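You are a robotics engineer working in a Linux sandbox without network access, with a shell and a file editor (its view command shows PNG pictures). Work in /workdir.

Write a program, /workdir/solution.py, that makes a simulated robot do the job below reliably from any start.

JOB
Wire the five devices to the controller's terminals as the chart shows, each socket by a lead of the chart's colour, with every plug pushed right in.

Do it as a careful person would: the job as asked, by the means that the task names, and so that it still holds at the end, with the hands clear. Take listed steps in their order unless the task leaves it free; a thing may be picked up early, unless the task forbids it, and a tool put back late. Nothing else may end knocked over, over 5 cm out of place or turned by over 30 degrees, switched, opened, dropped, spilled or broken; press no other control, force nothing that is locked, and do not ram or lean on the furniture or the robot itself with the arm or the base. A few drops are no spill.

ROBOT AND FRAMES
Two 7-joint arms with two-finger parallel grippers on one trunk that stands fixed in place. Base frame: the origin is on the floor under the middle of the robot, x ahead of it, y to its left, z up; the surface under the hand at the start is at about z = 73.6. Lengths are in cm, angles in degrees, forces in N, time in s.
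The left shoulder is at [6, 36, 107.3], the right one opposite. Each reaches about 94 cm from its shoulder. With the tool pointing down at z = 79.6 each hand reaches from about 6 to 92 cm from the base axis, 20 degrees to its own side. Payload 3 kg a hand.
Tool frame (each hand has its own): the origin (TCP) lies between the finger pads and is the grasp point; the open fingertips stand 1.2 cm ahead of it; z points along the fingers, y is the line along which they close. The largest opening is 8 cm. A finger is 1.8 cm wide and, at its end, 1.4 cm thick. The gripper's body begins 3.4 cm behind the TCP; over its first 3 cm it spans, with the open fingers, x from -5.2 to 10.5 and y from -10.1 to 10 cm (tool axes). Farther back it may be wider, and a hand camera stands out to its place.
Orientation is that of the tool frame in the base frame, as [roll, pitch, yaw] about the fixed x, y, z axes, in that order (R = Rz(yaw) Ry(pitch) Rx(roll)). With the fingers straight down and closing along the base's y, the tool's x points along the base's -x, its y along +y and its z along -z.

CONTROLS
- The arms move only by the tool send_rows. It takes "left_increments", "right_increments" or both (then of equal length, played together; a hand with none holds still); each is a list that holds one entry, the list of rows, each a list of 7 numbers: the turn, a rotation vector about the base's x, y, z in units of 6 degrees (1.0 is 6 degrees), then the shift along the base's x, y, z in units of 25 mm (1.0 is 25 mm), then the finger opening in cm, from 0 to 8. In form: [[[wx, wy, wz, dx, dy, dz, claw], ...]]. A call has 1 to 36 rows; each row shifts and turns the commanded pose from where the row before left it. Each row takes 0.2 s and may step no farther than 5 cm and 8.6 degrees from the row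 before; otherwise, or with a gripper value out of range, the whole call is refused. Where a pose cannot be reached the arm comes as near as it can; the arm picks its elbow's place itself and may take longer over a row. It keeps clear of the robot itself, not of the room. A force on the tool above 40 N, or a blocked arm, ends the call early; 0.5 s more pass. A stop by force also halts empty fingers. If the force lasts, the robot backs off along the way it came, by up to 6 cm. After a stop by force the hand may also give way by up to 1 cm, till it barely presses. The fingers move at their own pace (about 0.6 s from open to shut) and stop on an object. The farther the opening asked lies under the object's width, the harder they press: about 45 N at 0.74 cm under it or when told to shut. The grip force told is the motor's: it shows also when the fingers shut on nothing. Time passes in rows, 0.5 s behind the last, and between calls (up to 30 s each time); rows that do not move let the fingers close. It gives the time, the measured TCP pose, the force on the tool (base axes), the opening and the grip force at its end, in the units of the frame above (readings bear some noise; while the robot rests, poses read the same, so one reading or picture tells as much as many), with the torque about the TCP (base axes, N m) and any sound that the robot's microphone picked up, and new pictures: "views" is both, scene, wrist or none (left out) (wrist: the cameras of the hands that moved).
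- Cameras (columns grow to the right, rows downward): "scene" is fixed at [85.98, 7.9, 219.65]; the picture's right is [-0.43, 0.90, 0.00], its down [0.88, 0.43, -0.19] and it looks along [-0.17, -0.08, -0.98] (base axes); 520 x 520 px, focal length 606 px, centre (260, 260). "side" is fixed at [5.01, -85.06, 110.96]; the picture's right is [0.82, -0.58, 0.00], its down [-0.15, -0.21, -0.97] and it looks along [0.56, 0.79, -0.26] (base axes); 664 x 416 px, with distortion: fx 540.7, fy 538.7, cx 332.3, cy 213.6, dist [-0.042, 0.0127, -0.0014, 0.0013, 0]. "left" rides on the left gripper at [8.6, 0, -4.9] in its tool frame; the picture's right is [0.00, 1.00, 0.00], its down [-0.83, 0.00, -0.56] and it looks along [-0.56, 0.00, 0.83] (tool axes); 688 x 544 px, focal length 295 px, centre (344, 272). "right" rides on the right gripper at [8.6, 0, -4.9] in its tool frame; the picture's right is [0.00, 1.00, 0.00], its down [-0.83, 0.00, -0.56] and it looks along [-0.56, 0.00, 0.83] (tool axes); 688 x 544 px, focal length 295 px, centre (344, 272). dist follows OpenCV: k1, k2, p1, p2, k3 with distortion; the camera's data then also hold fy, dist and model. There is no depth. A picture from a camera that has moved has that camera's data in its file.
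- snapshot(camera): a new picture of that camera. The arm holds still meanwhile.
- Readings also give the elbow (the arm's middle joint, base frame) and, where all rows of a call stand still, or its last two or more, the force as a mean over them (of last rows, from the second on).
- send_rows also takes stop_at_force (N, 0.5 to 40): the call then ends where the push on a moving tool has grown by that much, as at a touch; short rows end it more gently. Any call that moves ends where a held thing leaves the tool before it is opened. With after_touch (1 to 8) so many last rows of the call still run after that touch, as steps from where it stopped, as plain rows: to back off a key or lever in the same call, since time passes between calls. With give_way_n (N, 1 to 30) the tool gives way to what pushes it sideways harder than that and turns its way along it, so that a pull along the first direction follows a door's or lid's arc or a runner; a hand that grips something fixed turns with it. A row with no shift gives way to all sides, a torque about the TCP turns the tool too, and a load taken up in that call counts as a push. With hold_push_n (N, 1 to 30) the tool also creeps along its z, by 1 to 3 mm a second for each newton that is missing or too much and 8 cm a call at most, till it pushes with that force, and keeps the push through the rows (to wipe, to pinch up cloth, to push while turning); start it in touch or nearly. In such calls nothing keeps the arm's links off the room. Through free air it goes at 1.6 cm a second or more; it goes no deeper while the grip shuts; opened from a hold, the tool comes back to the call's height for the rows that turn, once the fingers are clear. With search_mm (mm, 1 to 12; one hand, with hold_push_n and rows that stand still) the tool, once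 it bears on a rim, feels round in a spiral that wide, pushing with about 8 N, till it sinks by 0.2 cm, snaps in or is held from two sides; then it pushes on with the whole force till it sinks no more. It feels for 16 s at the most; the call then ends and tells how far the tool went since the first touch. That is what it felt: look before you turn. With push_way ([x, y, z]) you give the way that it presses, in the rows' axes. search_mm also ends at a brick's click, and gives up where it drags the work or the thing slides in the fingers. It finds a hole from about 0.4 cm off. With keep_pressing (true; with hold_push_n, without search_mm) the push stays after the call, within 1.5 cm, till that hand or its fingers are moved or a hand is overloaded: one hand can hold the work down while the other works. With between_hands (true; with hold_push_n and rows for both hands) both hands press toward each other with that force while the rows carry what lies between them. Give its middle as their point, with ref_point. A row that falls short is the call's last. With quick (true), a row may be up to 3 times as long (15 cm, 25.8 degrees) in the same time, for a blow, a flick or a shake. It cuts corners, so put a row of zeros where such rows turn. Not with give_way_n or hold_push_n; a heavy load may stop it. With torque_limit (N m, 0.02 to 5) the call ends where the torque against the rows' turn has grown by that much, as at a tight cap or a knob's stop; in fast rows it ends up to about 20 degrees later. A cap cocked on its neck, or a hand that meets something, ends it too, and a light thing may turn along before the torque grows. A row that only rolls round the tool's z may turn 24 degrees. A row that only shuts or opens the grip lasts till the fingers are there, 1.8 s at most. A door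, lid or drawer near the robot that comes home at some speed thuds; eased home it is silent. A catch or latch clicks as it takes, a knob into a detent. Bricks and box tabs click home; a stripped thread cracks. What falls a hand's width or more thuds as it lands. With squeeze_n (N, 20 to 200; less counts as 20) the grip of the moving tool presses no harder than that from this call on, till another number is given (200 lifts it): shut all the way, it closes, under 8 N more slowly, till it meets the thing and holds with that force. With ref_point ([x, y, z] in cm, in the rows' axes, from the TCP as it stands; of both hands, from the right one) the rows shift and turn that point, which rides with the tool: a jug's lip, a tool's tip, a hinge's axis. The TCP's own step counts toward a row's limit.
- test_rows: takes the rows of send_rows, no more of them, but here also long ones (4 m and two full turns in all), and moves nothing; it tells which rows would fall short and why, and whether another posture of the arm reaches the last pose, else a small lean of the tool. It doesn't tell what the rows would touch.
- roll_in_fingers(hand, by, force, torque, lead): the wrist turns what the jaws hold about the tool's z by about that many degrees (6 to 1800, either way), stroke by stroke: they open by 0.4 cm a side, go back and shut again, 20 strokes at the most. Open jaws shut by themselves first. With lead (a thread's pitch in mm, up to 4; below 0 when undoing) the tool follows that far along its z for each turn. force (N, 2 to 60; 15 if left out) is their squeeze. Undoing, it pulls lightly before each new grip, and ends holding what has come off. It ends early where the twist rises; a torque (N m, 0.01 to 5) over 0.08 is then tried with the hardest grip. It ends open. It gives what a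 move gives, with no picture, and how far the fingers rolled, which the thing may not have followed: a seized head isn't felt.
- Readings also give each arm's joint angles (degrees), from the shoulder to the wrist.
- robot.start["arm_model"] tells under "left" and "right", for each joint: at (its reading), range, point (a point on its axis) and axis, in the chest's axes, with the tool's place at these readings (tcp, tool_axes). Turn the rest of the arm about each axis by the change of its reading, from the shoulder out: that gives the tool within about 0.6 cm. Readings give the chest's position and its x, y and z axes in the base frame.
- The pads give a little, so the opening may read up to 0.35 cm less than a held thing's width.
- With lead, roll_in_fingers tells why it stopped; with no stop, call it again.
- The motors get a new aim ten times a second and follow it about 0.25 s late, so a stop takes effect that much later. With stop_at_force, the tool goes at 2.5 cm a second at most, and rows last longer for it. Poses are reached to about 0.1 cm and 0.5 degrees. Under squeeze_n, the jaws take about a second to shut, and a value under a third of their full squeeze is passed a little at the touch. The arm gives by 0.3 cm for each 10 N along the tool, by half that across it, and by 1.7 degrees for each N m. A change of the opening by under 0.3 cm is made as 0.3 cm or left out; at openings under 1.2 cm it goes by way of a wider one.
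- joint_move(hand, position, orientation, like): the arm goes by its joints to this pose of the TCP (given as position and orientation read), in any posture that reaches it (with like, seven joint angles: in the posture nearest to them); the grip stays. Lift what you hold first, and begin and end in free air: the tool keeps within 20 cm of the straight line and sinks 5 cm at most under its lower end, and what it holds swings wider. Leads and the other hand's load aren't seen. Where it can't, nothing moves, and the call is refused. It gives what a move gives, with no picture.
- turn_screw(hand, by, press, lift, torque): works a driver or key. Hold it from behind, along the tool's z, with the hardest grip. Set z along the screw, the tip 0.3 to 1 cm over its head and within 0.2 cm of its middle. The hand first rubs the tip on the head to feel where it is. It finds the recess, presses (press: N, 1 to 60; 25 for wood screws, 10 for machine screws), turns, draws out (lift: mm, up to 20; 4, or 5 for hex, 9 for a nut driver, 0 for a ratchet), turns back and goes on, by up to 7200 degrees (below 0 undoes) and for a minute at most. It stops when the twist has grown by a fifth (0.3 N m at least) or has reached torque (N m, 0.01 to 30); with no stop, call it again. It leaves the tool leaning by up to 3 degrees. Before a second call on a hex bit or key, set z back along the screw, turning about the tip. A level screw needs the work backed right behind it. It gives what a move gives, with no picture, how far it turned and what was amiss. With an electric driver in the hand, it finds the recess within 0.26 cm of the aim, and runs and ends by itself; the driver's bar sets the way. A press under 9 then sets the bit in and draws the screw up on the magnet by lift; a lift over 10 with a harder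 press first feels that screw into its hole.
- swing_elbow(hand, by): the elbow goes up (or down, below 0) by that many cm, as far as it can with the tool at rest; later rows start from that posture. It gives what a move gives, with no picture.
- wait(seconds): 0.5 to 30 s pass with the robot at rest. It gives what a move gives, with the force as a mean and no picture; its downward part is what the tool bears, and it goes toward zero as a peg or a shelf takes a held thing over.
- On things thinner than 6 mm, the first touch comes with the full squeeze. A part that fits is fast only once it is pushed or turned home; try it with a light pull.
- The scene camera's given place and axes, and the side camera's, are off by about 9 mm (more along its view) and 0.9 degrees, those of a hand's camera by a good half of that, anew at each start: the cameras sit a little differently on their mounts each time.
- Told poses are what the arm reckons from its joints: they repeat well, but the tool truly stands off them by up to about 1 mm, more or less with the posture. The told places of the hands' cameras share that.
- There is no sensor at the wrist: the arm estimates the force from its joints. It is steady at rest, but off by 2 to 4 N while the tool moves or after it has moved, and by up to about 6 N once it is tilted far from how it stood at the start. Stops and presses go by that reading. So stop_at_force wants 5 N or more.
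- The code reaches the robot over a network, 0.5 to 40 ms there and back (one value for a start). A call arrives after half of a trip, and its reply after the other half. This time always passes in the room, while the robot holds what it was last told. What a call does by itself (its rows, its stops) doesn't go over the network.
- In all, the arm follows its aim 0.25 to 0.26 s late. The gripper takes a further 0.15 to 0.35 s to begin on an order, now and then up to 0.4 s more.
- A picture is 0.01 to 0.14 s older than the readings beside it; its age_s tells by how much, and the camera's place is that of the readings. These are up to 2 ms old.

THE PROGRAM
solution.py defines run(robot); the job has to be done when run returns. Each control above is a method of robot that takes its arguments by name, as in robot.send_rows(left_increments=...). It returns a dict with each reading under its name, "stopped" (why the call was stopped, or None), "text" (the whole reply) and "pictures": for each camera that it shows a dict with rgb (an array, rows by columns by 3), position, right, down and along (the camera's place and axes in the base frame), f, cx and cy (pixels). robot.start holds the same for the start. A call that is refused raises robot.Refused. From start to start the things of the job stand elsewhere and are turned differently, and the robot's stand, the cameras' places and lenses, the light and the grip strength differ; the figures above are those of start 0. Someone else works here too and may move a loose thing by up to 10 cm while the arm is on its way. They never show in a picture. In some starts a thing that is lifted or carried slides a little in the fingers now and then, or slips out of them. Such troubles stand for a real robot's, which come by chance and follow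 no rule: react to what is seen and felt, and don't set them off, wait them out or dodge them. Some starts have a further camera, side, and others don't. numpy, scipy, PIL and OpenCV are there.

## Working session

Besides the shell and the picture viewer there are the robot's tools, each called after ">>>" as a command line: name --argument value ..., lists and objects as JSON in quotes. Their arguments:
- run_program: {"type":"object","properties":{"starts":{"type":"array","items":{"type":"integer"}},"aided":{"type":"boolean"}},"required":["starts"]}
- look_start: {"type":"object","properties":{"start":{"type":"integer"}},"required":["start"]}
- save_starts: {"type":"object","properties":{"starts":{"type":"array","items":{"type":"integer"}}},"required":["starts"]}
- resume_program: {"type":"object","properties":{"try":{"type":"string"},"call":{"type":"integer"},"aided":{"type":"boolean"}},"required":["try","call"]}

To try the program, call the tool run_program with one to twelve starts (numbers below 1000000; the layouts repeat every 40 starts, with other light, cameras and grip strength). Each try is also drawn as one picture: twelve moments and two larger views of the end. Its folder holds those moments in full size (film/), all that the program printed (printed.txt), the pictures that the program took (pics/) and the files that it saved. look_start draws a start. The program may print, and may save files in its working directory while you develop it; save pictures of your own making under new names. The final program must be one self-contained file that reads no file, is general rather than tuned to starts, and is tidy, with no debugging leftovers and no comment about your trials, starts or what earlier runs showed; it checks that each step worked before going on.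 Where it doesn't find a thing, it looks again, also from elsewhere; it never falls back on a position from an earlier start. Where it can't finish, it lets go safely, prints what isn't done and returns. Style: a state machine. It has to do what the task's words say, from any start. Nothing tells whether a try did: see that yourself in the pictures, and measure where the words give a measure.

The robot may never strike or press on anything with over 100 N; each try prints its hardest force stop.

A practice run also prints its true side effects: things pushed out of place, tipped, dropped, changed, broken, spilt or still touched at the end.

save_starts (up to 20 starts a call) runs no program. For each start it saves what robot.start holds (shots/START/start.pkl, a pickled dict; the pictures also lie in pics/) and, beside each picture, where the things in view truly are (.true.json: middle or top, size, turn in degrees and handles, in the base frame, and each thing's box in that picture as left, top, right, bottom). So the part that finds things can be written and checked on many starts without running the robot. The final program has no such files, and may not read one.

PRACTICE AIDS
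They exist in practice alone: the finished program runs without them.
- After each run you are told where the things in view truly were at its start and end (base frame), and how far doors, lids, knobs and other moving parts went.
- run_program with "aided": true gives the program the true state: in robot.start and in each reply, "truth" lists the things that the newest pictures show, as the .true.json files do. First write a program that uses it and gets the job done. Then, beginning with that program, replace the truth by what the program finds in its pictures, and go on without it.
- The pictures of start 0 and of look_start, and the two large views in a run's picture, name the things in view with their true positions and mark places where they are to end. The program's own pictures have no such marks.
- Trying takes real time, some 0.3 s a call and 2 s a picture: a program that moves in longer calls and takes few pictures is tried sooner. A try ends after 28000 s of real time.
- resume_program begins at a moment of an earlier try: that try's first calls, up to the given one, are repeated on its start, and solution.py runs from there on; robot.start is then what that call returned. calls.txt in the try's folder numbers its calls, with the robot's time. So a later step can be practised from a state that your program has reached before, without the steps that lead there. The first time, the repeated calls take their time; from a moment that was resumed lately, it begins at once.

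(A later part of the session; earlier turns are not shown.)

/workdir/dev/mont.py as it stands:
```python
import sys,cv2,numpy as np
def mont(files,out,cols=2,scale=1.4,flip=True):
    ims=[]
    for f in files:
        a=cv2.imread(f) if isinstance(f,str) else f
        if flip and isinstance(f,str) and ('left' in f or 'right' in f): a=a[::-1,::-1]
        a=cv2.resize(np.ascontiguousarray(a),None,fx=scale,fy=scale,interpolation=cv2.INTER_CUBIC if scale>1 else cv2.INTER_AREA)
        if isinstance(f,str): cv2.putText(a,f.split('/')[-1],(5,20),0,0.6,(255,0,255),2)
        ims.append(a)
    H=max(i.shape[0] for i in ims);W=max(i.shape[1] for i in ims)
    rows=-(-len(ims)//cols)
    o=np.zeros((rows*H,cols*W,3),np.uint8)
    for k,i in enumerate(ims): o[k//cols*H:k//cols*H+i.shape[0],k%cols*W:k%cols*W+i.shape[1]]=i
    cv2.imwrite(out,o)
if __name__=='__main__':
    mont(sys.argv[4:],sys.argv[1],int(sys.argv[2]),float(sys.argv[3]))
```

View /workdir/tmp/m1.png

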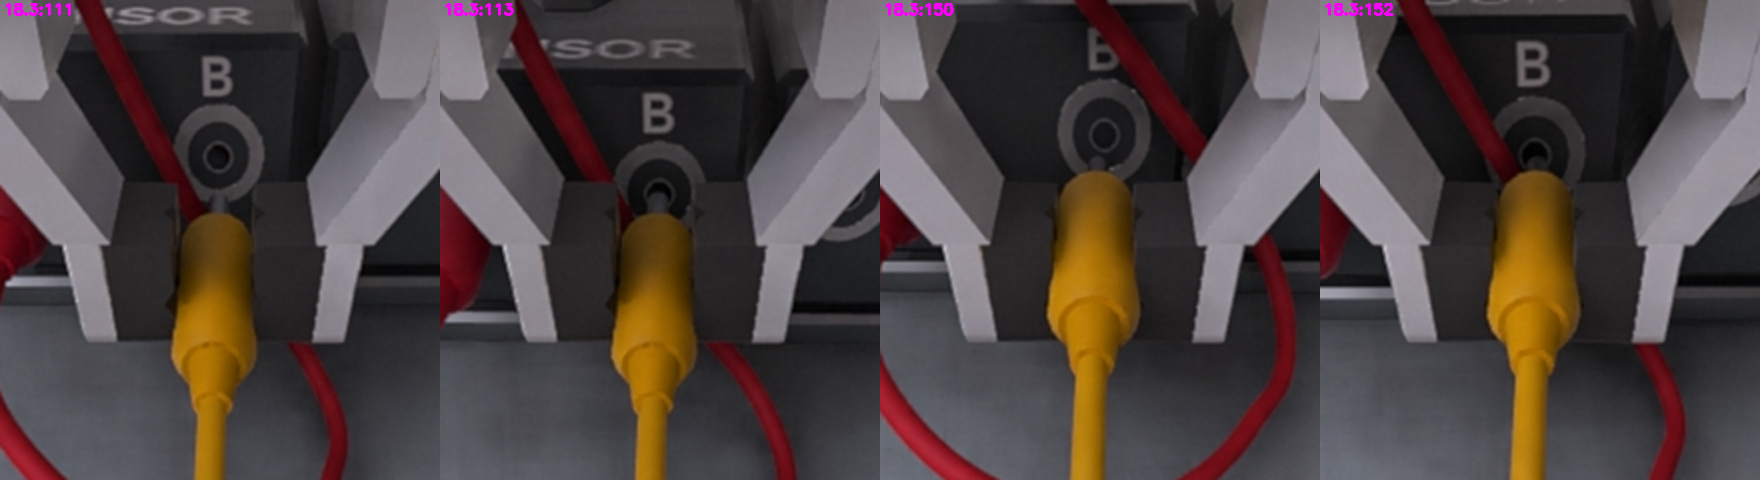

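View /workdir/tmp/m2.png

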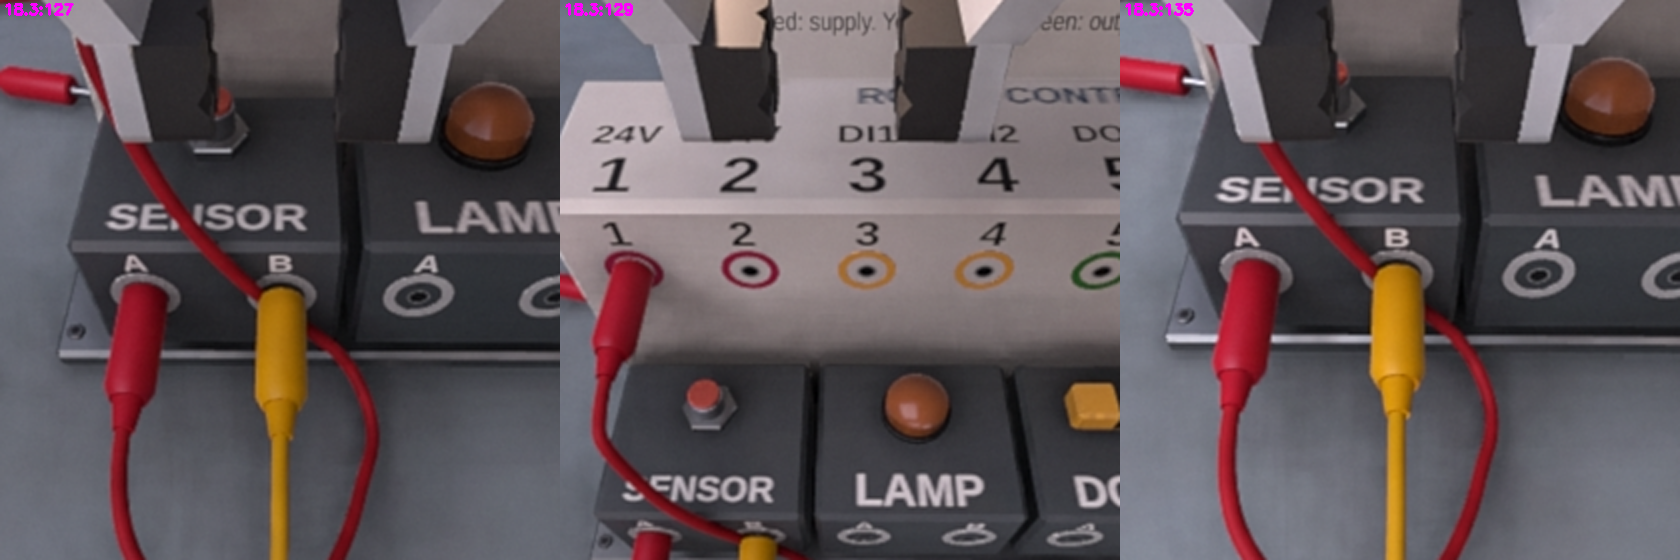

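```bash
cd /workdir && cat dev/build.py dev/x_run.py && ls runs/018_start3 | head -40 && sed -n 1,110p src/p0_head.py
```

```text
"""build.py [final] [limit=N] [resume=runs/X:call]"""
import sys,glob,base64,zlib,pickle
s=''.join(open(f).read() for f in sorted(glob.glob('/workdir/src/p*.py')))
a=dict(x.split('=') if '=' in x else (x,1) for x in sys.argv[1:])
if 'final' not in a:
    s+=open('/workdir/dev/spy.py').read()+open('/workdir/dev/x_run.py').read()
    if 'limit' in a: s+='LIMIT = %s\n'%a['limit']
    if 'resume' in a:
        sys.path.insert(0,'/workdir/dev'); from util import Try
        s+='RESUME = {}\n'
        for x in a['resume'].split(','):
            r,n,more=x.split(':'); T=Try(None,r); n=max(k for k in T.states if k<=int(n)); st=pickle.load(open('%s/state_%03d.pkl'%(T.d,n),'rb')); st['clutter']=st['clutter'][::5]
            clock=T.rep[max(k for k in T.rep if k<=n and 'clock' in T.rep[k][2])][2]['clock']; print(T.d,n,clock)
            s+='RESUME[%r] = (%d, %r, %d)\n'%(clock,n,base64.b64encode(zlib.compress(pickle.dumps(st))).decode(),int(more))
    if 'extra' in a: s+=open(a['extra']).read()
open('/workdir/solution.py','w').write(s); compile(s,'s','exec')
_fit = fit_plug
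def fit_plug(sights, guess, spread, *a):
    p, c = _fit(sights, guess, spread, *a)
    if spread is not LYING_SPREAD and not _QUIET:
        log('   FIT', COLOUR_NAMES[p.colour], p.middle, 'y%.1f p%.1f' % (p.yaw, p.pitch), 'd', (p.middle - guess.middle) @ facing(guess.yaw), 'dy%.1f dp%.1f' % (p.yaw - guess.yaw, p.pitch - guess.pitch), np.array([s.agreement(p) for s in sights]).ravel(), 'c%.0f' % c)
    return p, c
_gap = Job.gap_seen
def _gap_seen(j, sight, socket):
    global _QUIET
    _QUIET = True; g = _gap(j, sight, socket); _QUIET = False
    if j.state_now is not State.INSPECT: log('   GAP', _name(socket), '%.2f' % g)
    else: j.gaps.setdefault(_name(socket), []).append(round(float(g), 2))
    return g
Job.gap_seen = _gap_seen
_QUIET = False
def _name(s): return 'DT'[s[0]] + str(s[1]) if s else '-'
def _dump(j, n):
    b = j.bench
    pickle.dump(dict(values=b.values, grey=b.grey, solids=[s.corners for s in b.solids], doubtful=j.doubtful, mates=j.mates, seats={k: vars(v) for k, v in j.seats.items()},
        seated=j.seated, tries=j.tries, clutter=j.clutter.astype('f4'), opening=j.rig.opening, yaw=j.rig.yaw), open('state_%03d.pkl' % n, 'wb'))
def _load(j, d):
    b = j.bench; b.values = d['values']; b.grey = d['grey']; b.solids = [Solid(c) for c in d['solids']]
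    j.seats = {k: Plug(**v) for k, v in d['seats'].items()}
    for k in 'mates seated doubtful'.split(): setattr(j, k, d.get(k, set()))
    j.clutter = d['clutter'].astype(float); j.rig.opening = d['opening']; j.rig.yaw = d['yaw']
RESUME = None
LIMIT = None
def run(robot):
    spy = Spy(robot); j = spy.job = Job(spy); state = State.LOCATE
    if RESUME:
        import base64, zlib
        R = RESUME[min(RESUME, key=lambda c: abs(c - robot.start['clock']))]
        _load(j, pickle.loads(zlib.decompress(base64.b64decode(R[1])))); state = State.CHOOSE; spy.n = R[0]; enough = len(j.seated) + R[2]
    chosen = 0
    try:
        while state is not State.DONE:
            if state is State.CHOOSE:
                _dump(j, spy.n); chosen += 1
                if LIMIT and chosen > LIMIT or RESUME and len(j.seated - j.doubtful) >= enough: state = State.FINISH
            g = j.grip
            log('==', state.name, _name(j.socket), 'try', j.tries[j.socket], *(('%s cost %.2f' % (g.hand, g.cost), g.pose.place, 'y%.0f t%.0f' % (g.pose.yaw, g.pose.tilt), COLOUR_NAMES[g.colour], g.pull) if state in (State.GRASP, State.TUG, State.CARRY) else ()),
                *(('off', j.hold.offset, 'lean %.1f skew %.1f' % (j.hold.lean, j.hold.skew)) if state in (State.ALIGN, State.INSERT) else ()),
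                *(('short %.2f' % j.shortfall(),) if state in (State.RELEASE, State.PRESS) else ()))
            j.state_now = state
            if state is State.INSPECT: j.gaps = {}
            state = j.step(state)
            if j.state_now is State.INSPECT: log('   GAPS', j.gaps)
    except Exception:
        log(traceback.format_exc()); raise
    print('tries', {_name(s): n for s, n in j.tries.items() if n > 1}, 'sounds', j.rig.sounds, 'clock', j.rig.reply['clock'], 'gaps', {k: round(float(np.median([x for x in v if x < 9] or [9])), 2) for k, v in getattr(j, 'gaps', {}).items()})
calls.txt
film
film.png
log.txt
pics
printed.txt
replies.pkl
solution.py
state_095.pkl
state_133.pkl
state_171.pkl
state_209.pkl
state_230.pkl
state_263.pkl
state_301.pkl
"""Wires five devices to a controller with ten patch leads, as its chart shows.

Lengths are in cm and angles in degrees. Most of the work is done in the bench
frame: its origin lies on the bench under the middle of the devices' front, x
points into the sockets, y to the left and z up.
"""
import itertools
import math
import re
from collections import Counter
from dataclasses import dataclass, replace
from enum import Enum, auto

import cv2
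import numpy as np
from scipy import ndimage
from scipy.cluster.hierarchy import fclusterdata
from scipy.optimize import least_squares, linear_sum_assignment, minimize
from scipy.spatial import ConvexHull, cKDTree
from scipy.spatial.transform import Rotation
from scipy.special import expit

HANDS = ("left", "right")
SIDE = {"left": 1, "right": -1}
OTHER = {"left": "right", "right": "left"}
RED, YELLOW, GREEN, BLUE = COLOURS = range(4)
COLOUR_NAMES = ("red", "yellow", "green", "blue")
HUES = np.array([0.0, 50.0, 135.0, 214.0])
HUE_SPREAD = np.array([25.0, 25.0, 40.0, 30.0])
PALEST = np.array([0.38, 0.42, 0.25, 0.32])

# The equipment, at its nominal size; its true scale is measured.
DEVICE_ROW, TERMINAL_ROW = 0, 1
TERMINAL_COLOURS = [RED] * 2 + [YELLOW] * 2 + [GREEN] * 3 + [BLUE] * 3
BENCH_AHEAD, BENCH_HEIGHT = 58.0, 74.0  # where the first look is aimed
BENCH_FRONT, BENCH_BACK, BENCH_SIDE = -23.3, 42.0, 61.0
PITCH, ROW_DEPTH, ROW_HEIGHT = 3.7, (0.0, 6.43), (3.3, 10.11)
RING_RADII, HOLE_RADIUS = (0.62, 0.95), 0.27
UNIT_BOXES = (((-0.6, 13.4), 20.5, 0.6), ((0.0, 6.4), 18.4, 5.2),
              ((1.8, 6.4), 16.5, 6.8), ((6.4, 12.9), 19.1, 12.9))  # depth, half width, top
LABEL_OFFSET, LABEL_SIZE = np.array([1.29, 0.0, 2.69]), 0.65
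CHART_LEAN, CHART_HALF_WIDTH, CHART_LENGTH, CHART_NUMBERS = 30.0, 22.6, 32.8, 26.06
CHART_COLUMNS = np.add.outer(8.72 * np.arange(2, -3, -1), [1.97, -1.97]).ravel()

# A plug, as radii at distances behind the front of its barrel.
BARREL = np.array([[0.0, 0.55], [0.08, 0.618], [2.88, 0.618], [3.29, 0.4]])
NECK = np.array([[3.2, 0.36], [4.0, 0.27]])
PLUG_RADIUS, PLUG_MIDDLE, PLUG_END, PIN_LENGTH = 0.62, 1.6, 4.0, 1.6
CABLE_RADIUS, CABLE_LENGTH = 0.2, 29.0

# How far a plug may be off a guess: ahead, left, up, in yaw, in pitch, and its outline in pixels.
LYING_SPREAD = np.array([0.6, 0.6, 0.03, 20.0, 1.0, 0.0])
PROPPED_SPREAD = np.array([0.6, 0.6, 0.15, 20.0, 4.0, 0.0])
HELD_SPREAD = np.array([0.05, 0.2, 0.0, 0.0, 0.3, 0.7])
SLIPPED_SPREAD = np.array([0.3, 0.2, 0.015, 0.0, 10.0, 0.7])
SEATED_SPREAD = np.array([0.5, 0.05, 0.0, 1.0, 0.0, 0.3])

# The robot.
ROW_TIME, ROW_TURN, ROWS_PER_CALL = 0.2, 7.5, 36
FAST, CARRYING, SLOW = 23.0, 14.0, 2.5
WIDE_OPEN = 8.0
CAMERA_ON_TOOL = np.array([8.6, 0.0, -4.9])
FINGER_CORNER = np.array([0.88, 0.0, 1.0])
FINGER_LENGTH, FINGER_HALF_WIDTH, FINGER_THICKNESS = 1.2, 0.9, 1.43
WRIST_HEIGHT, WRIST_OFFSET = 20.7, 8.8
FOLDED, STRETCHED = 27.0, 70.0  # from shoulder to wrist
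STIFFNESS = 30.0  # N for each cm

# The way of working.
PICK_OPENING, TUG_OPENING, NECK_OPENING = 2.0, 1.4, 0.55
HOVER, TUG_HEIGHT, HOIST_HEIGHT, TRAVEL_HEIGHT, HANGING_HEIGHT = 7.0, 2.7, 11.0, 17.0, 36.0
ACROSS = 30.0  # how far a hand goes into the other's side
TAIL_PLACE, TAIL_YAW = np.array([-13.5, -13.0, 0.0]), -70.0  # from its lead's device socket
STAND_OFF = (1.6, 3.2)
LEANS, BARREL_GRIPS, NECK_GRIP = (0, 10, 15), (1.1, 1.4, 1.75, 2.0, 2.2), 4.3
ENTERED, PINCHING, RIGHT_IN = 0.65, 0.42, 0.16  # gaps between a plug and its socket
TOUCH_FORCE, ENTERING_FORCE, PUSH_FORCE = 10.0, 20.0, 32.0
SWEEPS = ((0.0, 0.0, 0.0), (3.5, 1.5, 0.8))  # how far to the right, down and to the left
REGRIP_COST = 2.0
TRIES_PER_SOCKET = 12

DOWN = np.diag([-1.0, 1.0, -1.0])
UP = np.array([0.0, 0.0, 1.0])
INWARD = np.array([1.0, 0.0, 0.0])


# ---------------------------------------------------------------- geometry and pictures

def heading(yaw, pitch=0.0):
    yaw, pitch = math.radians(yaw), math.radians(pitch)
    level = math.cos(pitch)
    return np.array([level * math.cos(yaw), level * math.sin(yaw), math.sin(pitch)])


def facing(yaw, pitch=0.0):
    """The axes ahead, left and up of something that points this way."""
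    return np.column_stack([heading(yaw, pitch), heading(yaw + 90), heading(yaw, pitch + 90)])


def tool_axes(yaw=0.0, tilt=0.0):
    """Fingers down with the camera behind them, facing `yaw`; `tilt` swings them ahead."""
    return facing(yaw, tilt) @ DOWN


def bearing(vectors):
    return np.degrees(np.arctan2(vectors[..., 1], vectors[..., 0]))


def wrap(degrees):
    return (degrees + 180.0) % 360.0 - 180.0
```

```bash
cd /workdir && cat src/p4_plan.py
```

```text
# ---------------------------------------------------------------- planning

HAND_POINTS = np.vstack([
    *[lattice((-half, 0.0, half), np.linspace(-10.2, 10.2, 17), [-height])
      for half, height in ((1.9, 3.4), (2.3, 6.5), (3.2, 10.0))],
    lattice((-5.2, -3.5), (-1.8, 0.0, 1.8), (-4.5, -8.0)),
    lattice((5.0, 7.0, 9.0, 11.0), (-2.2, 0.0, 2.2), (-3.4, -9.0)),
    [7.5 * heading(yaw) - height * UP for yaw in range(0, 360, 30) for height in (13, 19, 25)]])
FINGER_POINTS = np.vstack([lattice((-0.9, 0.9), (-1.5, -0.1, 0.1, 1.5), (FINGER_LENGTH, -1.0)),
                           lattice((-0.9, 0.9), (-2.8, 2.8), [-2.5])])
FOREARM_RING = np.array([16.0 * heading(yaw) for yaw in range(0, 360, 15)])
PULLS = np.array([far * heading(yaw) for far in (4, 7, 10, 14, 19, 25) for yaw in range(0, 360, 15)])


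@dataclass
class Grip:
    """A way to take a plug, or to take a cable and draw it along by `pull`."""
    cost: float
    hand: str
    pose: Pose
    opening: float
    colour: int
    plug: Plug = None
    pull: np.ndarray = None
    lift: float = TUG_HEIGHT

    def above(self, distance=HOVER):
        return self.pose.shifted(-distance * self.pose.axes[:, 2])

    def onward(self):
        """Where the hand draws a cable once it has shut."""
        end = self.pose.shifted(self.pull)
        return [self.pose.at_height(self.lift), end.at_height(TUG_HEIGHT), end.shifted(0.6 * UP)]

    def path(self):
        """The hand's way from above the grip till it is clear of the bench again."""
        if self.plug:
            return [self.pose]
        return [self.pose, *self.onward(), self.above().shifted(self.pull)]


class Hold:
    """How a plug sits in the fingers."""

    def __init__(self, pose, plug):
        self.plug = plug
        self.offset = (plug.middle - pose.place) @ pose.axes
        self.skew, self.lean = wrap(pose.yaw - plug.yaw), pose.tilt - plug.pitch

    def plug_at(self, pose):
        return replace(self.plug, middle=pose.place + pose.axes @ self.offset,
                       yaw=pose.yaw - self.skew, pitch=pose.tilt - self.lean)

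    def pose_for(self, plug):
        yaw, tilt = plug.yaw + self.skew, plug.pitch + self.lean
        return Pose(plug.middle - tool_axes(yaw, tilt) @ self.offset, yaw, tilt)


def hand_points(pose, opening):
    """Points on the hand, and where the forearm's end may be on the robot's side of it."""
    fingers = FINGER_POINTS + np.sign(FINGER_POINTS) * (0.0, opening / 2, 0.0)
    axes = pose.axes
    ring = FOREARM_RING @ axes.T
    return pose.place + np.vstack([fingers @ axes.T, HAND_POINTS @ axes.T,
                                   ring[ring[:, 0] < 0] - 15.0 * axes[:, 2]])


def poses_along(path):
    return [path[0]] + [start.towards(goal, share) for start, goal in zip(path, path[1:])
                        for share in np.linspace(0.05, 1.0, 20)]


def hand_gap(bench, *path, opening=PICK_OPENING):
    """How near the hand comes to the unit, its plugs or the chart along a path."""
    return bench.gap(np.vstack([hand_points(pose, opening) for pose in poses_along(path)])).min()


def route(rig, hand, goal):
    """A path to the goal that goes over the leads, the unit and the chart, and round the shoulder."""
    start = rig.pose(hand)
    wanted = min(3.0, hand_gap(rig.bench, start), hand_gap(rig.bench, goal)) - 0.1
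    for height in (TRAVEL_HEIGHT, 26.0, 35.0):
        first, last = (pose.at_height(max(height, pose.place[2])) for pose in (start, goal))
        path = [rig.within_reach(hand, first.towards(last, k / 3)) for k in range(4)] + [goal]
        if hand_gap(rig.bench, start, *path) > wanted:
            break
    return path


def viewpoint(x, y, tilt=-21.0, height=30.0):
    """The tool pose that puts the hand's camera over this place."""
    return Pose(np.array([x, y, height]) - tool_axes(0.0, tilt) @ CAMERA_ON_TOOL, 0.0, tilt)


def grip_pose(point, yaw, tilt, floor=0.0):
    """The pose that has `point` well between the pads, but the fingertips not below `floor`."""
    fingers = tool_axes(yaw, tilt)[:, 2]
    depth = max(0.3, (floor + FINGER_LENGTH + 0.004 * abs(tilt) - point[2]) / -fingers[2])
    return Pose(point - depth * fingers, yaw, tilt)


def finger_gap(points, centre, yaw, opening):
    """How far the nearest of the points is from the patch of bench that the open fingers span."""
    size = (FINGER_HALF_WIDTH, opening / 2 + FINGER_THICKNESS)
    return (np.abs((points - centre) @ facing(yaw)[:, :2]) - size).max(axis=1).min(initial=9.0)


def reach_cost(rig, hand, pose):
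    span = rig.span(hand, pose)
    return (0.3 * max(0.0, FOLDED - span) + 0.2 * max(0.0, span - STRETCHED + 4.0)
            if span < STRETCHED else np.inf)


def arm_choices(rig, pose, opening, hands):
    """The hands, and the turns of their wrists, that may take this pose: (cost, hand, pose)."""
    gap = hand_gap(rig.bench, pose, opening=opening)
    for hand, turns in itertools.product(hands, (-1, 0, 1)) if gap > 0.35 else ():
        turned = replace(pose, yaw=wrap(pose.yaw) + 360.0 * turns)
        across, spare_turn = -SIDE[hand] * pose.place[1], rig.spare_turn(hand, turned)
        if across < ACROSS and spare_turn > -15.0:
            cost = (reach_cost(rig, hand, turned) + 0.06 * max(0.0, 15.0 - spare_turn)
                    + 0.04 * max(0.0, across) + 0.5 * max(0.0, 1.5 - gap) + 0.002 * abs(turned.yaw))
            if cost < np.inf:
                yield cost, hand, turned


def hands_of(holds):
    return sorted({hand for hand, _, _ in holds})


def plug_grips(rig, scene, plug, holds):
    """The ways to take a plug by its barrel.

    `holds` gives a cost for each hand, lean of the hand and place behind the barrel's front.
    """
    others = footprints(other for other in scene.plugs
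                        if length((other.middle - plug.middle)[:2]) > 0.7)
    cables = scene.cables[distance_to(plug.point(np.arange(0.0, 5.0, 0.3)), scene.cables) > 0.85]
    for behind, skew in itertools.product(BARREL_GRIPS, (0, -10, 10, -20, 20)):
        centre, yaw, opening = plug.point(behind), plug.yaw + skew, PICK_OPENING + 0.03 * abs(skew)
        to_plugs, to_cables = (finger_gap(each, centre, yaw, opening) for each in (others, cables))
        if to_plugs < 0.1 or scene.hidden_share(plug, behind + np.linspace(-1, 1, 9)) > 0.05:
            continue
        cost = (0.05 * abs(skew) + 2 * max(0.0, 0.5 - to_plugs)
                + 1.5 * max(0.0, 0.4 - to_cables) + 1.5 * (to_cables < 0))
        opening += np.clip(min(to_plugs, to_cables) - 0.4, 0.0, 0.8)
        for lean in LEANS:
            tilt = np.clip(plug.pitch + lean, -15.0, 16.0)
            pose = grip_pose(centre, yaw, tilt, 0.17 if to_cables > 0 else 0.3)
            for more, hand, turned in arm_choices(rig, pose, opening, hands_of(holds)):
                yield Grip(cost + more + holds[hand, lean, behind], hand, turned, opening,
                           plug.colour, plug)


def crowding(rig, clutter, spots, hands):
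    """How bad the spots are for taking a plug: near clutter, an edge or the unit, or hard to reach."""
    def strain(hand):
        reach = length((spots - rig.shoulder(hand))[:, :2])
        beyond = np.maximum(reach - 73.0, 2.0 - ACROSS - SIDE[hand] * spots[:, 1])
        return 0.8 * np.maximum(0.0, beyond) + 0.4 * np.maximum(0.0, 35.0 - reach)

    beside = np.abs(spots[:, 1]) - 26.5 * rig.bench.scale
    return (1.0 * np.maximum(0.0, 3.5 - distance_to(clutter, spots))
            + 1.5 * np.maximum(0.0, 4.0 - inside_edge(spots))
            + 1.0 * np.maximum(0.0, -np.maximum(beside, -13.0 - spots[:, 0]))
            + np.min([strain(hand) for hand in hands], axis=0))


def trespass(seat, points):
    """How far a lead lies in the way of the one for this seat.

    No part of it should be where that one's free end lands, nor its middle under its loop.
    """
    landing = (4.0, 5.0) - np.abs(points - landing_place(seat))[..., :2]
    under = 8.0 - np.abs(points.mean(axis=-2) - seat.middle - (-4.5, 1.0, 0.0))[..., :2]
    return np.maximum(landing.min(axis=-1).max(axis=-1), under.min(axis=-1))


def straddles(scene, colour, spot):
    """The ways to set the fingers either side of a cable at a spot: (cost, yaw, opening)."""
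    near = length(scene.points - spot) < 4.5
    kinds = np.pad(scene.cable_colours, (0, len(near) - len(scene.cables)), constant_values=-1)[near]
    for yaw in range(0, 180, 15):
        along, across = ((scene.points[near] - spot) @ facing(yaw)[:, :2]).T
        ways = []
        for opening in np.arange(TUG_OPENING, 4.5, 0.5):
            beyond, inside = np.abs(along) - FINGER_HALF_WIDTH, opening / 2 - np.abs(across)
            gap = np.max([beyond, inside, -inside - FINGER_THICKNESS], axis=0).min()
            between = (beyond < 0) & (inside > 0)
            own = between & (kinds == colour)
            if gap > 0.1 and own.any() and np.ptp(along[own]) > 1.5 and kinds[between].min() >= 0:
                ways.append((2.0 * max(0.0, 0.5 - gap) + 0.6 * max(0.0, 0.9 - gap)
                             + 0.15 * (opening - TUG_OPENING) + 1.5 * np.abs(across[own]).mean()
                             + 3.0 * (between.sum() > own.sum() + 3) - 0.3, yaw, opening))
        if ways:
            yield min(ways)


def cable_grips(rig, scene, colour, spot, hands=HANDS):
    """The best few ways to take a cable near a spot."""
    own = scene.cables[(scene.cable_colours == colour) & (length(scene.cables - spot) < 0.5)]
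    if len(own) < 6 or inside_edge(spot) < 0.6:
        return []
    point, grips = own.mean(axis=0), []
    for cost, yaw, opening in sorted(straddles(scene, colour, point)):
        if len(grips) > 2 and cost > grips[2].cost:
            break
        for flip, tilt in itertools.product((0, 180), (0, 12, -15, -30)):
            pose = grip_pose(point, yaw + flip, tilt, 0.03)
            grips += [Grip(cost + more + 0.04 * abs(tilt), hand, turned, opening, colour)
                      for more, hand, turned in arm_choices(rig, pose, opening, hands)]
        grips.sort(key=lambda grip: grip.cost)
    return grips[:3]


def with_pull(rig, grip, pull, lift, cost):
    """The grip with a pull and its further cost; endless if the hand has no room for it."""
    poses = [grip.pose.shifted(share * pull) for share in (0.25, 0.5, 0.75, 1.0)]
    room = min(hand_gap(rig.bench, pose, opening=grip.opening) for pose in poses)
    cost += reach_cost(rig, grip.hand, poses[-1]) if room > 0.35 else np.inf
    return replace(grip, cost=grip.cost + cost, pull=pull, lift=lift)


def shares_at(lead, spot):
    """How far along the lead's cable, from 0 to 1, the fingers would hold it at a spot."""
    distances = length(lead.course - spot)
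    return np.flatnonzero(distances < distances.min() + 0.9) / len(distances)


def drawn(lead, spot, points):
    """Where each of the pulls at a spot of a lead takes these points of it.

    They lag sideways, the more the farther they are from the fingers.
    """
    moved = np.asarray(points) + PULLS[:, None]
    if lead.plug:
        shares = cKDTree(lead.course).query(points)[1] / len(lead.course)
        slack = np.abs(np.subtract.outer(shares, shares_at(lead, spot))).min(axis=1)
        left = heading(lead.plug.yaw + 90)
        lags = np.outer(np.clip(PULLS @ left, -6.0, 6.0), np.minimum(1.0, 1.6 * slack))
        moved -= np.multiply.outer(lags, left)
    return moved


def ends_cling(lead):
    third = len(lead.course) // 3
    return distance_to(np.vstack([lead.plug.footprint(), lead.course[:third]]),
                       np.vstack([lead.partner.footprint(), lead.course[-third:]])).min() < 0.5


def taking_cost(rig, scene, lead, spot, clutter, hands):
    """How hard it will be for these hands to take the lead after each of the pulls at a spot."""
    glare = scene.sight.glare
    if not lead.plug:
        middle, moved = lead.points.mean(axis=0), drawn(lead, spot, thinned(lead.points, 1.5))
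        return (0.5 * crowding(rig, clutter, middle + PULLS, hands) + 2.0 * (length(PULLS) < 6.0)
                + 8.0 * scene.camera.read(glare, moved).mean(axis=1)
                + 1.5 - 0.15 * PULLS @ (spot - middle) / length(PULLS))
    ends = drawn(lead, spot, [lead.plug.middle])[:, 0]
    costs = (crowding(rig, clutter, ends, hands) + 5.0 * scene.camera.read(glare, ends)
             + 2.5 * shares_at(lead, spot).max()
             + 0.1 * np.maximum(0.0, PULLS @ heading(lead.plug.yaw)))
    if lead.partner:
        apart = (ends - drawn(lead, spot, [lead.partner.middle])[:, 0]) @ heading(lead.plug.yaw + 90)
        costs += 1.2 * np.maximum(0.0, 4.5 - apart)
    return costs


def tugs(rig, scene, lead, clutter, hands, seats=()):
    """The ways to draw a lead by its cable to where `hands` can take its plug.

    With `seats`, the aim is rather to get it out of their way, the first one's above all.
    A lead whose ends cling together is hoisted, to part them.
    """
    lift = HOIST_HEIGHT if lead.partner and not seats and ends_cling(lead) else TUG_HEIGHT
    clutter, body = clutter[distance_to(lead.points, clutter) > 0.8], thinned(lead.points, 1.5)
    for spot in thinned(lead.points, 1.0):
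        grips = cable_grips(rig, scene, lead.colour, spot)
        if not grips:
            continue
        moved = drawn(lead, spot, body)
        swept = body + np.multiply.outer((0.25, 0.5, 0.75, 1.0), moved - body)
        to_clutter = distance_to(clutter, swept)
        costs = (2.5 + 0.06 * length(PULLS) + 0.5 * length(PULLS) * (to_clutter < 0.8).mean(axis=(0, 2))
                 + 4.0 * (to_clutter[-1] < 1.2).mean(axis=1)
                 + 1.5 * np.maximum(0.0, 2.0 - inside_edge(moved)).max(axis=1)
                 + 0.5 * np.maximum(0.0, -inside_edge(body + PULLS[:, None])).max(axis=1)
                 + 2.0 * np.maximum(0.0, -rig.bench.gap(swept + 0.5 * UP)).max(axis=(0, 2))
                 + (0.3 if seats else 1.0) * taking_cost(rig, scene, lead, spot, clutter, hands))
        for weight, seat in zip((2.0, 0.5, 0.25), seats):
            costs += weight * np.clip(trespass(seat, moved) + 0.5, 0.0, 3.0)
        for grip, k in itertools.product(grips, np.argsort(costs)[:4]):
            yield with_pull(rig, grip, PULLS[k], lift, costs[k])


def touchdown(goal):
    """Where the hand is, on its way to the goal, when a hanging lead's end comes down."""
    return Pose([-10.0, goal[1] - 8.0, 24.0], 30.0)


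def laying_path(rig, hand, goal):
    """Lifts a lead clear, takes it round the unit and spreads it out to the right of the goal."""
    start = rig.pose(hand)
    x, y, _ = start.place
    hanging = [start, Pose([-10.0, goal.place[1] - 17.0, 0.0], 30.0)]
    if x > -8.0 and abs(y) > 20.0:
        hanging.insert(1, Pose([-14.0, math.copysign(max(26.0, abs(y)), y), 0.0], 0.7 * start.yaw))
    return [*(pose.at_height(HANGING_HEIGHT) for pose in hanging),
            touchdown(goal.place), goal.at_height(15.0)]


def looping_path(rig, hand, goal):
    """Takes a lead's free end over the other leads to above the goal."""
    return [rig.pose(hand).at_height(14.0), goal.at_height(14.5)]
```

```bash
cd /workdir && cat dev/pin.py && cat src/p1_rig.py && grep -n "def cable_before" -A22 src/p3_leads.py
```

```text
"""pin.py state run... : crops round each device socket"""
import sys; sys.path.insert(0,'/workdir/dev')
from util import *
S=load_src(); ims=[]; st=sys.argv[1]
for r in sys.argv[2:]:
    T=Try(S,r); got={}
    for so,c,_ in T.calls(st):
        if so[0]==0: got.setdefault(so[1],c)
    for i in range(1,10):
        if i not in got: ims.append(np.zeros((190,190,3),'u1')); continue
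        c=got[i]; j=T.job(c); s=j.rig.sight(T.hand(c)); seat=j.seats[0,i]
        m=seat.point(1.5); px=s.camera.project(m); h=5.0*s.camera.focal/s.camera.depth(m)*(0.7 if st!='CLEAR' else 1); k=95/h
        A=np.array([[-k,0,95+k*px[0]],[0,-k,95+k*px[1]]]); im=cv2.warpAffine(np.ascontiguousarray(s.camera.rgb[...,::-1]),A,(190,190),flags=cv2.INTER_CUBIC)
        if st=='CLEAR':
            q=s.camera.project(seat.point([0,1.9,3.2]))@A[:,:2].T+A[:,2]
            for p in q: cv2.circle(im,tuple(p.round().astype(int).tolist()),2,(255,255,255),-1)
        cv2.putText(im,'%s D%d'%(r,i),(2,11),0,0.4,(255,255,255),1); ims.append(im)
mont(ims,'/workdir/tmp/m.png',9,1)


# ---------------------------------------------------------------- the arms

@dataclass
class Pose:
    """A pose of the tool; its yaw counts on beyond a half turn, as the wrist does."""
    place: np.ndarray
    yaw: float = 0.0
    tilt: float = 0.0

    def __post_init__(self):
        self.place = np.array(self.place, float)

    @property
    def axes(self):
        return tool_axes(self.yaw, self.tilt)

    def shifted(self, by):
        return Pose(self.place + by, self.yaw, self.tilt)

    def at_height(self, height):
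        return Pose([*self.place[:2], height], self.yaw, self.tilt)

    def towards(self, other, share):
        return Pose(self.place + share * (other.place - self.place),
                    self.yaw + share * (other.yaw - self.yaw),
                    self.tilt + share * (other.tilt - self.tilt))


def in_free_air(pose):
    return pose.place[0] < 0.0 and pose.place[2] > TRAVEL_HEIGHT - 1.0


class Rig:
    """Moves the hands through poses of the bench frame and keeps the newest readings."""

    def __init__(self, robot, bench):
        self.robot, self.bench = robot, bench
        self.reply = robot.start
        self.sounds = set()
        self.opening = {hand: WIDE_OPEN for hand in HANDS}
        self.yaw = {hand: 0.0 for hand in HANDS}
        self.aim = {hand: self.reading(hand) for hand in HANDS}
        self.models = robot.start["arm_model"]

    def reading(self, hand):
        """The tool's measured place and axes in the base frame."""
        axes = Rotation.from_euler("xyz", self.reply[hand + "_orientation"], degrees=True)
        return np.array(self.reply[hand + "_position"], float), axes.as_matrix()

    def tool(self, hand):
        return self.bench.from_base(*self.reading(hand))

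    def as_pose(self, hand, place, axes):
        yaw = math.degrees(math.atan2(-axes[0, 1], axes[1, 1]))
        tilt = math.degrees(math.atan2(-axes[2, 0], -axes[2, 2]))
        return Pose(place, self.yaw[hand] + wrap(yaw - self.yaw[hand]), tilt)

    def pose(self, hand):
        return self.as_pose(hand, *self.tool(hand))

    def commanded(self, hand):
        return self.as_pose(hand, *self.bench.from_base(*self.aim[hand]))

    def width(self, hand):
        return self.reply[hand + "_width"]

    def force(self, hand):
        return np.array(self.reply[hand + "_force"]) @ self.bench.axes

    def shoulder(self, hand):
        place = np.add(self.reply["chest position"], self.models[hand]["point"][1])
        return self.bench.from_base(place, np.eye(3))[0]

    def spare_turn(self, hand, pose):
        """About how much farther the wrist could turn than it does at this pose."""
        low, high = self.models[hand]["range"][-1]
        angle = SIDE[hand] * (pose.yaw - bearing(pose.place - self.shoulder(hand)))
        return min(angle - low, high - angle)

    def span(self, hand, pose):
        """How far the wrist is from the shoulder at this pose."""
        wrist = (pose.place - self.shoulder(hand)) @ pose.axes - WRIST_HEIGHT * UP
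        return math.hypot(length(wrist[:2]) - WRIST_OFFSET, wrist[2])

    def within_reach(self, hand, pose, margin=2.0):
        """The pose, moved towards the shoulder or away from it as far as is needed."""
        span, inward = self.span(hand, pose), heading(bearing(self.shoulder(hand) - pose.place))
        return pose.shifted(1.2 * (span - np.clip(span, FOLDED, STRETCHED - margin)) * inward)

    def steps(self, hand, path, speed):
        """The path from the commanded pose on, cut into one pose for each row."""
        poses = [self.commanded(hand)]
        for goal in path:
            start = poses[-1]
            angle = math.hypot(goal.yaw - start.yaw, goal.tilt - start.tilt)
            count = math.ceil(max(length(goal.place - start.place) / (speed * ROW_TIME),
                                  angle / ROW_TURN, 1))
            poses += [start.towards(goal, (k + 1) / count) for k in range(count)]
        return poses[1:]

    def rows(self, hand, poses):
        frames = [self.aim[hand]] + [self.bench.to_base(pose.place, pose.axes) for pose in poses]
        return [[*(Rotation.from_matrix(axes @ last_axes.T).as_rotvec(degrees=True) / 6).tolist(),
                 *((place - last_place) / 2.5).tolist(), self.opening[hand]]
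                for (last_place, last_axes), (place, axes) in zip(frames, frames[1:])]

    def call(self, control, **arguments):
        """Uses one of the robot's moving controls; tells whether that went as asked."""
        try:
            self.reply = control(**arguments)
        except self.robot.Refused as refusal:
            self.reply = {**self.reply, "stopped": "refused", "text": str(refusal)}
        for heard in re.findall(r"heard:(.*)", self.reply["text"]):
            self.sounds.update(re.findall(r"\w+", heard))
        return not self.reply["stopped"] and "out of reach" not in self.reply["text"]

    def send(self, rows, **options):
        increments = {hand + "_increments": [rows[hand]] for hand in rows}
        done = self.call(self.robot.send_rows, **increments, **options)
        for hand in rows:
            if self.reply["stopped"] or length(rows[hand][-1][:6]) < 1e-6:
                self.aim[hand] = self.reading(hand)
            elif not done or length(self.reading(hand)[0] - self.aim[hand][0]) > 1.5:
                self.stay(hand, 2)
        return done

    def move_both(self, paths, speed=FAST, settle=0, tolerance=0.6, **options):
        """Takes each hand along its path; tells whether they all got to the end."""
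        steps = {hand: self.steps(hand, path, speed) for hand, path in paths.items()}
        count = max(map(len, steps.values())) + settle
        for first in range(0, count, ROWS_PER_CALL):
            rows = {}
            for hand, poses in steps.items():
                part = (poses + poses[-1:] * count)[first:min(first + ROWS_PER_CALL, count)]
                rows[hand] = self.rows(hand, part)
                self.aim[hand] = self.bench.to_base(part[-1].place, part[-1].axes)
                self.yaw[hand] = part[len(part) // 2].yaw
            done = self.send(rows, **options)
            self.yaw = {hand: self.pose(hand).yaw for hand in HANDS}
            if not done:
                return False
        return all(self.is_at(hand, path[-1], tolerance) for hand, path in paths.items())

    def move(self, hand, *path, **options):
        return self.move_both({hand: path}, **options)

    def untwist(self, hand):
        """Brings a twisted arm's elbow back up, if its hand is in free air; tells whether it did."""
        pose, angles = self.within_reach(hand, self.pose(hand)), self.reply[hand + "_joint angles"]
        if max(abs(angles[2]), abs(angles[4]) - 15.0) < 40.0 or not in_free_air(pose):
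            return False
        place, axes = self.bench.to_base(pose.place, pose.axes)
        swing = bearing(pose.place - self.shoulder(hand))
        first, last = SIDE[hand] * np.array([-swing - self.bench.yaw, pose.yaw - swing])
        done = self.call(self.robot.joint_move, hand=hand, position=place.tolist(),
                         orientation=Rotation.from_matrix(axes).as_euler("xyz", True).tolist(),
                         like=[float(first), 10.0, 0.0, 120.0, 0.0, 55.0, float(last)])
        self.stay(hand, 2)
        return done

    def is_at(self, hand, goal, tolerance=0.6):
        pose = self.pose(hand)
        return length(pose.place - goal.place) < tolerance and abs(pose.yaw - goal.yaw) < 4.0

    def stay(self, hand, count, **options):
        self.send({hand: [[0.0] * 6 + [self.opening[hand]]] * count}, **options)

    def grip(self, hand, opening):
        self.opening[hand] = float(opening)
        self.stay(hand, 2)

    def can_reach(self, hand, *path):
        poses = self.steps(hand, path, FAST)
        stride = math.ceil(len(poses) / ROWS_PER_CALL)
        rows = self.rows(hand, poses[::-stride][::-1])
        try:
            reply = self.robot.test_rows(**{hand + "_increments": [rows]})
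        except self.robot.Refused:
            return False
        return "every row is in reach" in reply["text"]

    def picture(self, hand):
        """A new picture with the camera's place as the robot tells it."""
        return Camera.of(self.robot.snapshot(camera=hand)["pictures"][hand])

    def sight(self, hand):
        place, axes = self.tool(hand)
        return Sight(self.bench, hand, self.picture(hand), place + axes @ FINGER_CORNER)
124:    def cable_before(self, seat, held):
125-        """Whether a cable hangs so near the seat's socket that the held plug might pinch it."""
126-        offsets = lattice([0.0], np.arange(-1.6, 1.6, 0.05), np.arange(0.0, 1.6, 0.05))
127-        pixels = self.camera.project(seat.point(0.0) + offsets[length(offsets) < 1.6])
128-        return sample(self.coloured, pixels[held.outside(self.camera, pixels) > 8]).sum() > 12
129-
130-
131-def fit_plug(sights, guess, spread, pivot=PLUG_MIDDLE):
132-    """The plug within `spread` of the guess that fits the pictures best, and its misfit."""
133-    plug, change = guess, np.zeros(6)
134-    for softness in (2.0, 0.6) if spread[3] else (3.0, 1.5, 0.7, 0.7):
135-        patches = [(sight.camera, *sight.around(plug)) for sight in sights]
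136-
137-        def errors(values):
138-            moved, growth = guess.moved(values * spread, pivot), values[5] * spread[5]
139-            return np.concatenate([values] + [
140-                expit((growth - moved.outside(camera, pixels)) / softness) - own
141-                for camera, pixels, own in patches])
142-
143-        fit = least_squares(errors, change, ftol=1e-3, max_nfev=15)
144-        change = fit.x
145-        plug = guess.moved(change * spread, pivot)
146-    return plug, fit.cost
```

```bash
cd /workdir && cat dev/util.py | head -70; for r in 3 4 20 2 7; do echo "-- $r"; grep -B1 -E "^== ALIGN D" runs/017_start$r/log.txt | grep -v '^--' | awk 'NR%2==1{c=$1; h=$3} NR%2==0{printf "%s:%s:%s ", $3,c,substr(h,1,1)}'; echo; done
```

```text
import json,glob,cv2,numpy as np,sys,os
sys.path.insert(0,'/workdir/dev')
from mont import mont
def load_src(*parts):
    ns={'__name__':'sol'}
    import types; m=types.ModuleType('sol'); sys.modules['sol']=m
    for f in sorted(glob.glob('/workdir/src/p*.py')):
        exec(compile(open(f).read(),f,'exec'),m.__dict__)
    return m
def pic(f):
    d=json.load(open(f[:-4]+'.json')); d['rgb']=cv2.imread(f)[...,::-1]; return d
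import pickle
def survey_data(S,pat='runs/008*'):
    for d in sorted(glob.glob('/workdir/'+pat)):
        b=S.Bench(); b.values=pickle.load(open(d+'/bench.pkl','rb'))
        yield int(d.split('start')[1]),b,{h:[S.Camera.of(pic(f)) for f in sorted(glob.glob(f'{d}/pics/*_{h}.png'))[1:]] for h in S.HANDS}
CAX=np.array([[0,1,0],[-.829,0,-.559],[-.559,0,.829]]).T
def tool_of(S,told):
    st=tool_of.__dict__.setdefault('st',pickle.load(open('/workdir/shots/0/start.pkl','rb')))
    c0=S.Camera.of(st['pictures']['left']); T=S.DOWN
    cp=(c0.position-st['left_position'])@T; ax=T.T@c0.axes
    R=told.axes@ax.T
    return told.position-R@cp,R
def sight(S,b,h,told):
    p,R=b.from_base(*tool_of(S,told)); return S.Sight(b,h,told,p+R@S.FINGER_CORNER)
PAL=np.array([[0,0,255],[0,255,255],[0,255,0],[255,80,0]])
def draw(S,s,plugs=(),k=2,mask=False,lines=()):
    im=np.ascontiguousarray(s.camera.rgb[...,::-1])
    if mask: im=np.clip(im*.3+np.einsum('chw,cd->hwd',s.cover,PAL)*.7,0,255).astype('u1')
    im=cv2.resize(im,None,fx=k,fy=k,interpolation=cv2.INTER_CUBIC)
    I=lambda q:np.round(((np.asarray(q)+.5)*k-.5)*8).astype('i4')
    for p in plugs:
        for hl in p.hulls(s.camera): cv2.polylines(im,[I(hl)],True,(255,255,255),1,cv2.LINE_AA,3)
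        cv2.polylines(im,[I(s.camera.project(p.point([0,-1.6])))],False,(255,0,255),1,cv2.LINE_AA,3)
    for l in lines: cv2.polylines(im,[I(s.camera.project(l))],False,(255,255,255),1,cv2.LINE_AA,3)
    return np.ascontiguousarray(im[::-1,::-1])
def benches(S):
    D=pickle.load(open('/workdir/tmp/d008.pkl','rb'))
    for n,b,V in survey_data(S):
        b.values,b.grey,place=D[n]; b.outline_unit(); b.solids.append(S.chart_stand(place)); yield n,b,V
from v import rundir,snaps
class Try:
    """a finished try, for offline work"""
    def __init__(s,S,r):
        s.S=S; s.d=rundir(r); s.snaps=snaps(s.d); s.rep={}; s.log=open(s.d+'/log.txt').read()
        with open(s.d+'/replies.pkl','rb') as f:
            while True:
                try: n,name,k,rep=pickle.load(f); s.rep[n]=(name,k,rep)
                except EOFError: break
        s.states=sorted(int(f.split('_')[-1][:-4]) for f in glob.glob(s.d+'/state_*.pkl'))
    def job(s,call):
        S=s.S; n=max([k for k in s.states if k<=call] or s.states[:1]); d=pickle.load(open(s.d+'/state_%03d.pkl'%n,'rb'))
        k=max(k for k in s.rep if k<=call and 'left_position' in s.rep[k][2])
        class R:
            start={**pickle.load(open('/workdir/shots/0/start.pkl','rb')),**s.rep[k][2]}
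            def snapshot(self,camera): return {'pictures':{camera:pic(s.snaps[call])}}
        j=S.Job(R()); b=j.bench; b.values=d['values']; b.grey=d['grey']; b.solids=[S.Solid(c) for c in d['solids']]
        j.seats={k:S.Plug(**v) for k,v in d['seats'].items()}
        for k in 'mates seated'.split(): setattr(j,k,d[k])
        b.outline_plugs([j.seats[k] for k in j.seated if k[0]==row] for row in (0,1))
        return j
    def hand(s,call): return s.rep[call][1]['camera']
    def calls(s,state):
        import re
        for m in re.finditer(r'== %s ([DT])(\d)([^\n]*)\n(?:  [^\n]*\n)*?  (\d+) snap'%state,s.log): yield ('DT'.index(m[1]),int(m[2])),int(m[4]),m[3]
-- 3
D0:35:l D1:107:l D2:176:r D3:234:l D4:295:l D5:356:r D6:433:r D7:489:r D8:555:l D9:617:r 
-- 4
D0:49:l D1:103:r D1:145:l D2:201:r D3:258:r D4:323:l D5:379:l D6:439:r D7:492:r D8:584:l D9:648:l D9:699:r 
-- 20
D0:37:l D1:105:l D2:175:l D3:229:l D4:289:l D6:448:r D7:503:r D8:564:l 
-- 2
D0:36:l D1:106:l D2:174:r D3:231:l D4:291:l D5:388:l D5:483:r D6:538:r D7:593:r D9:879:r D8:978:l 
-- 7
D0:35:l D1:86:l D2:153:l D3:210:r D4:274:l D5:381:r D6:463:r D7:517:r D8:577:r D9:688:l 
```

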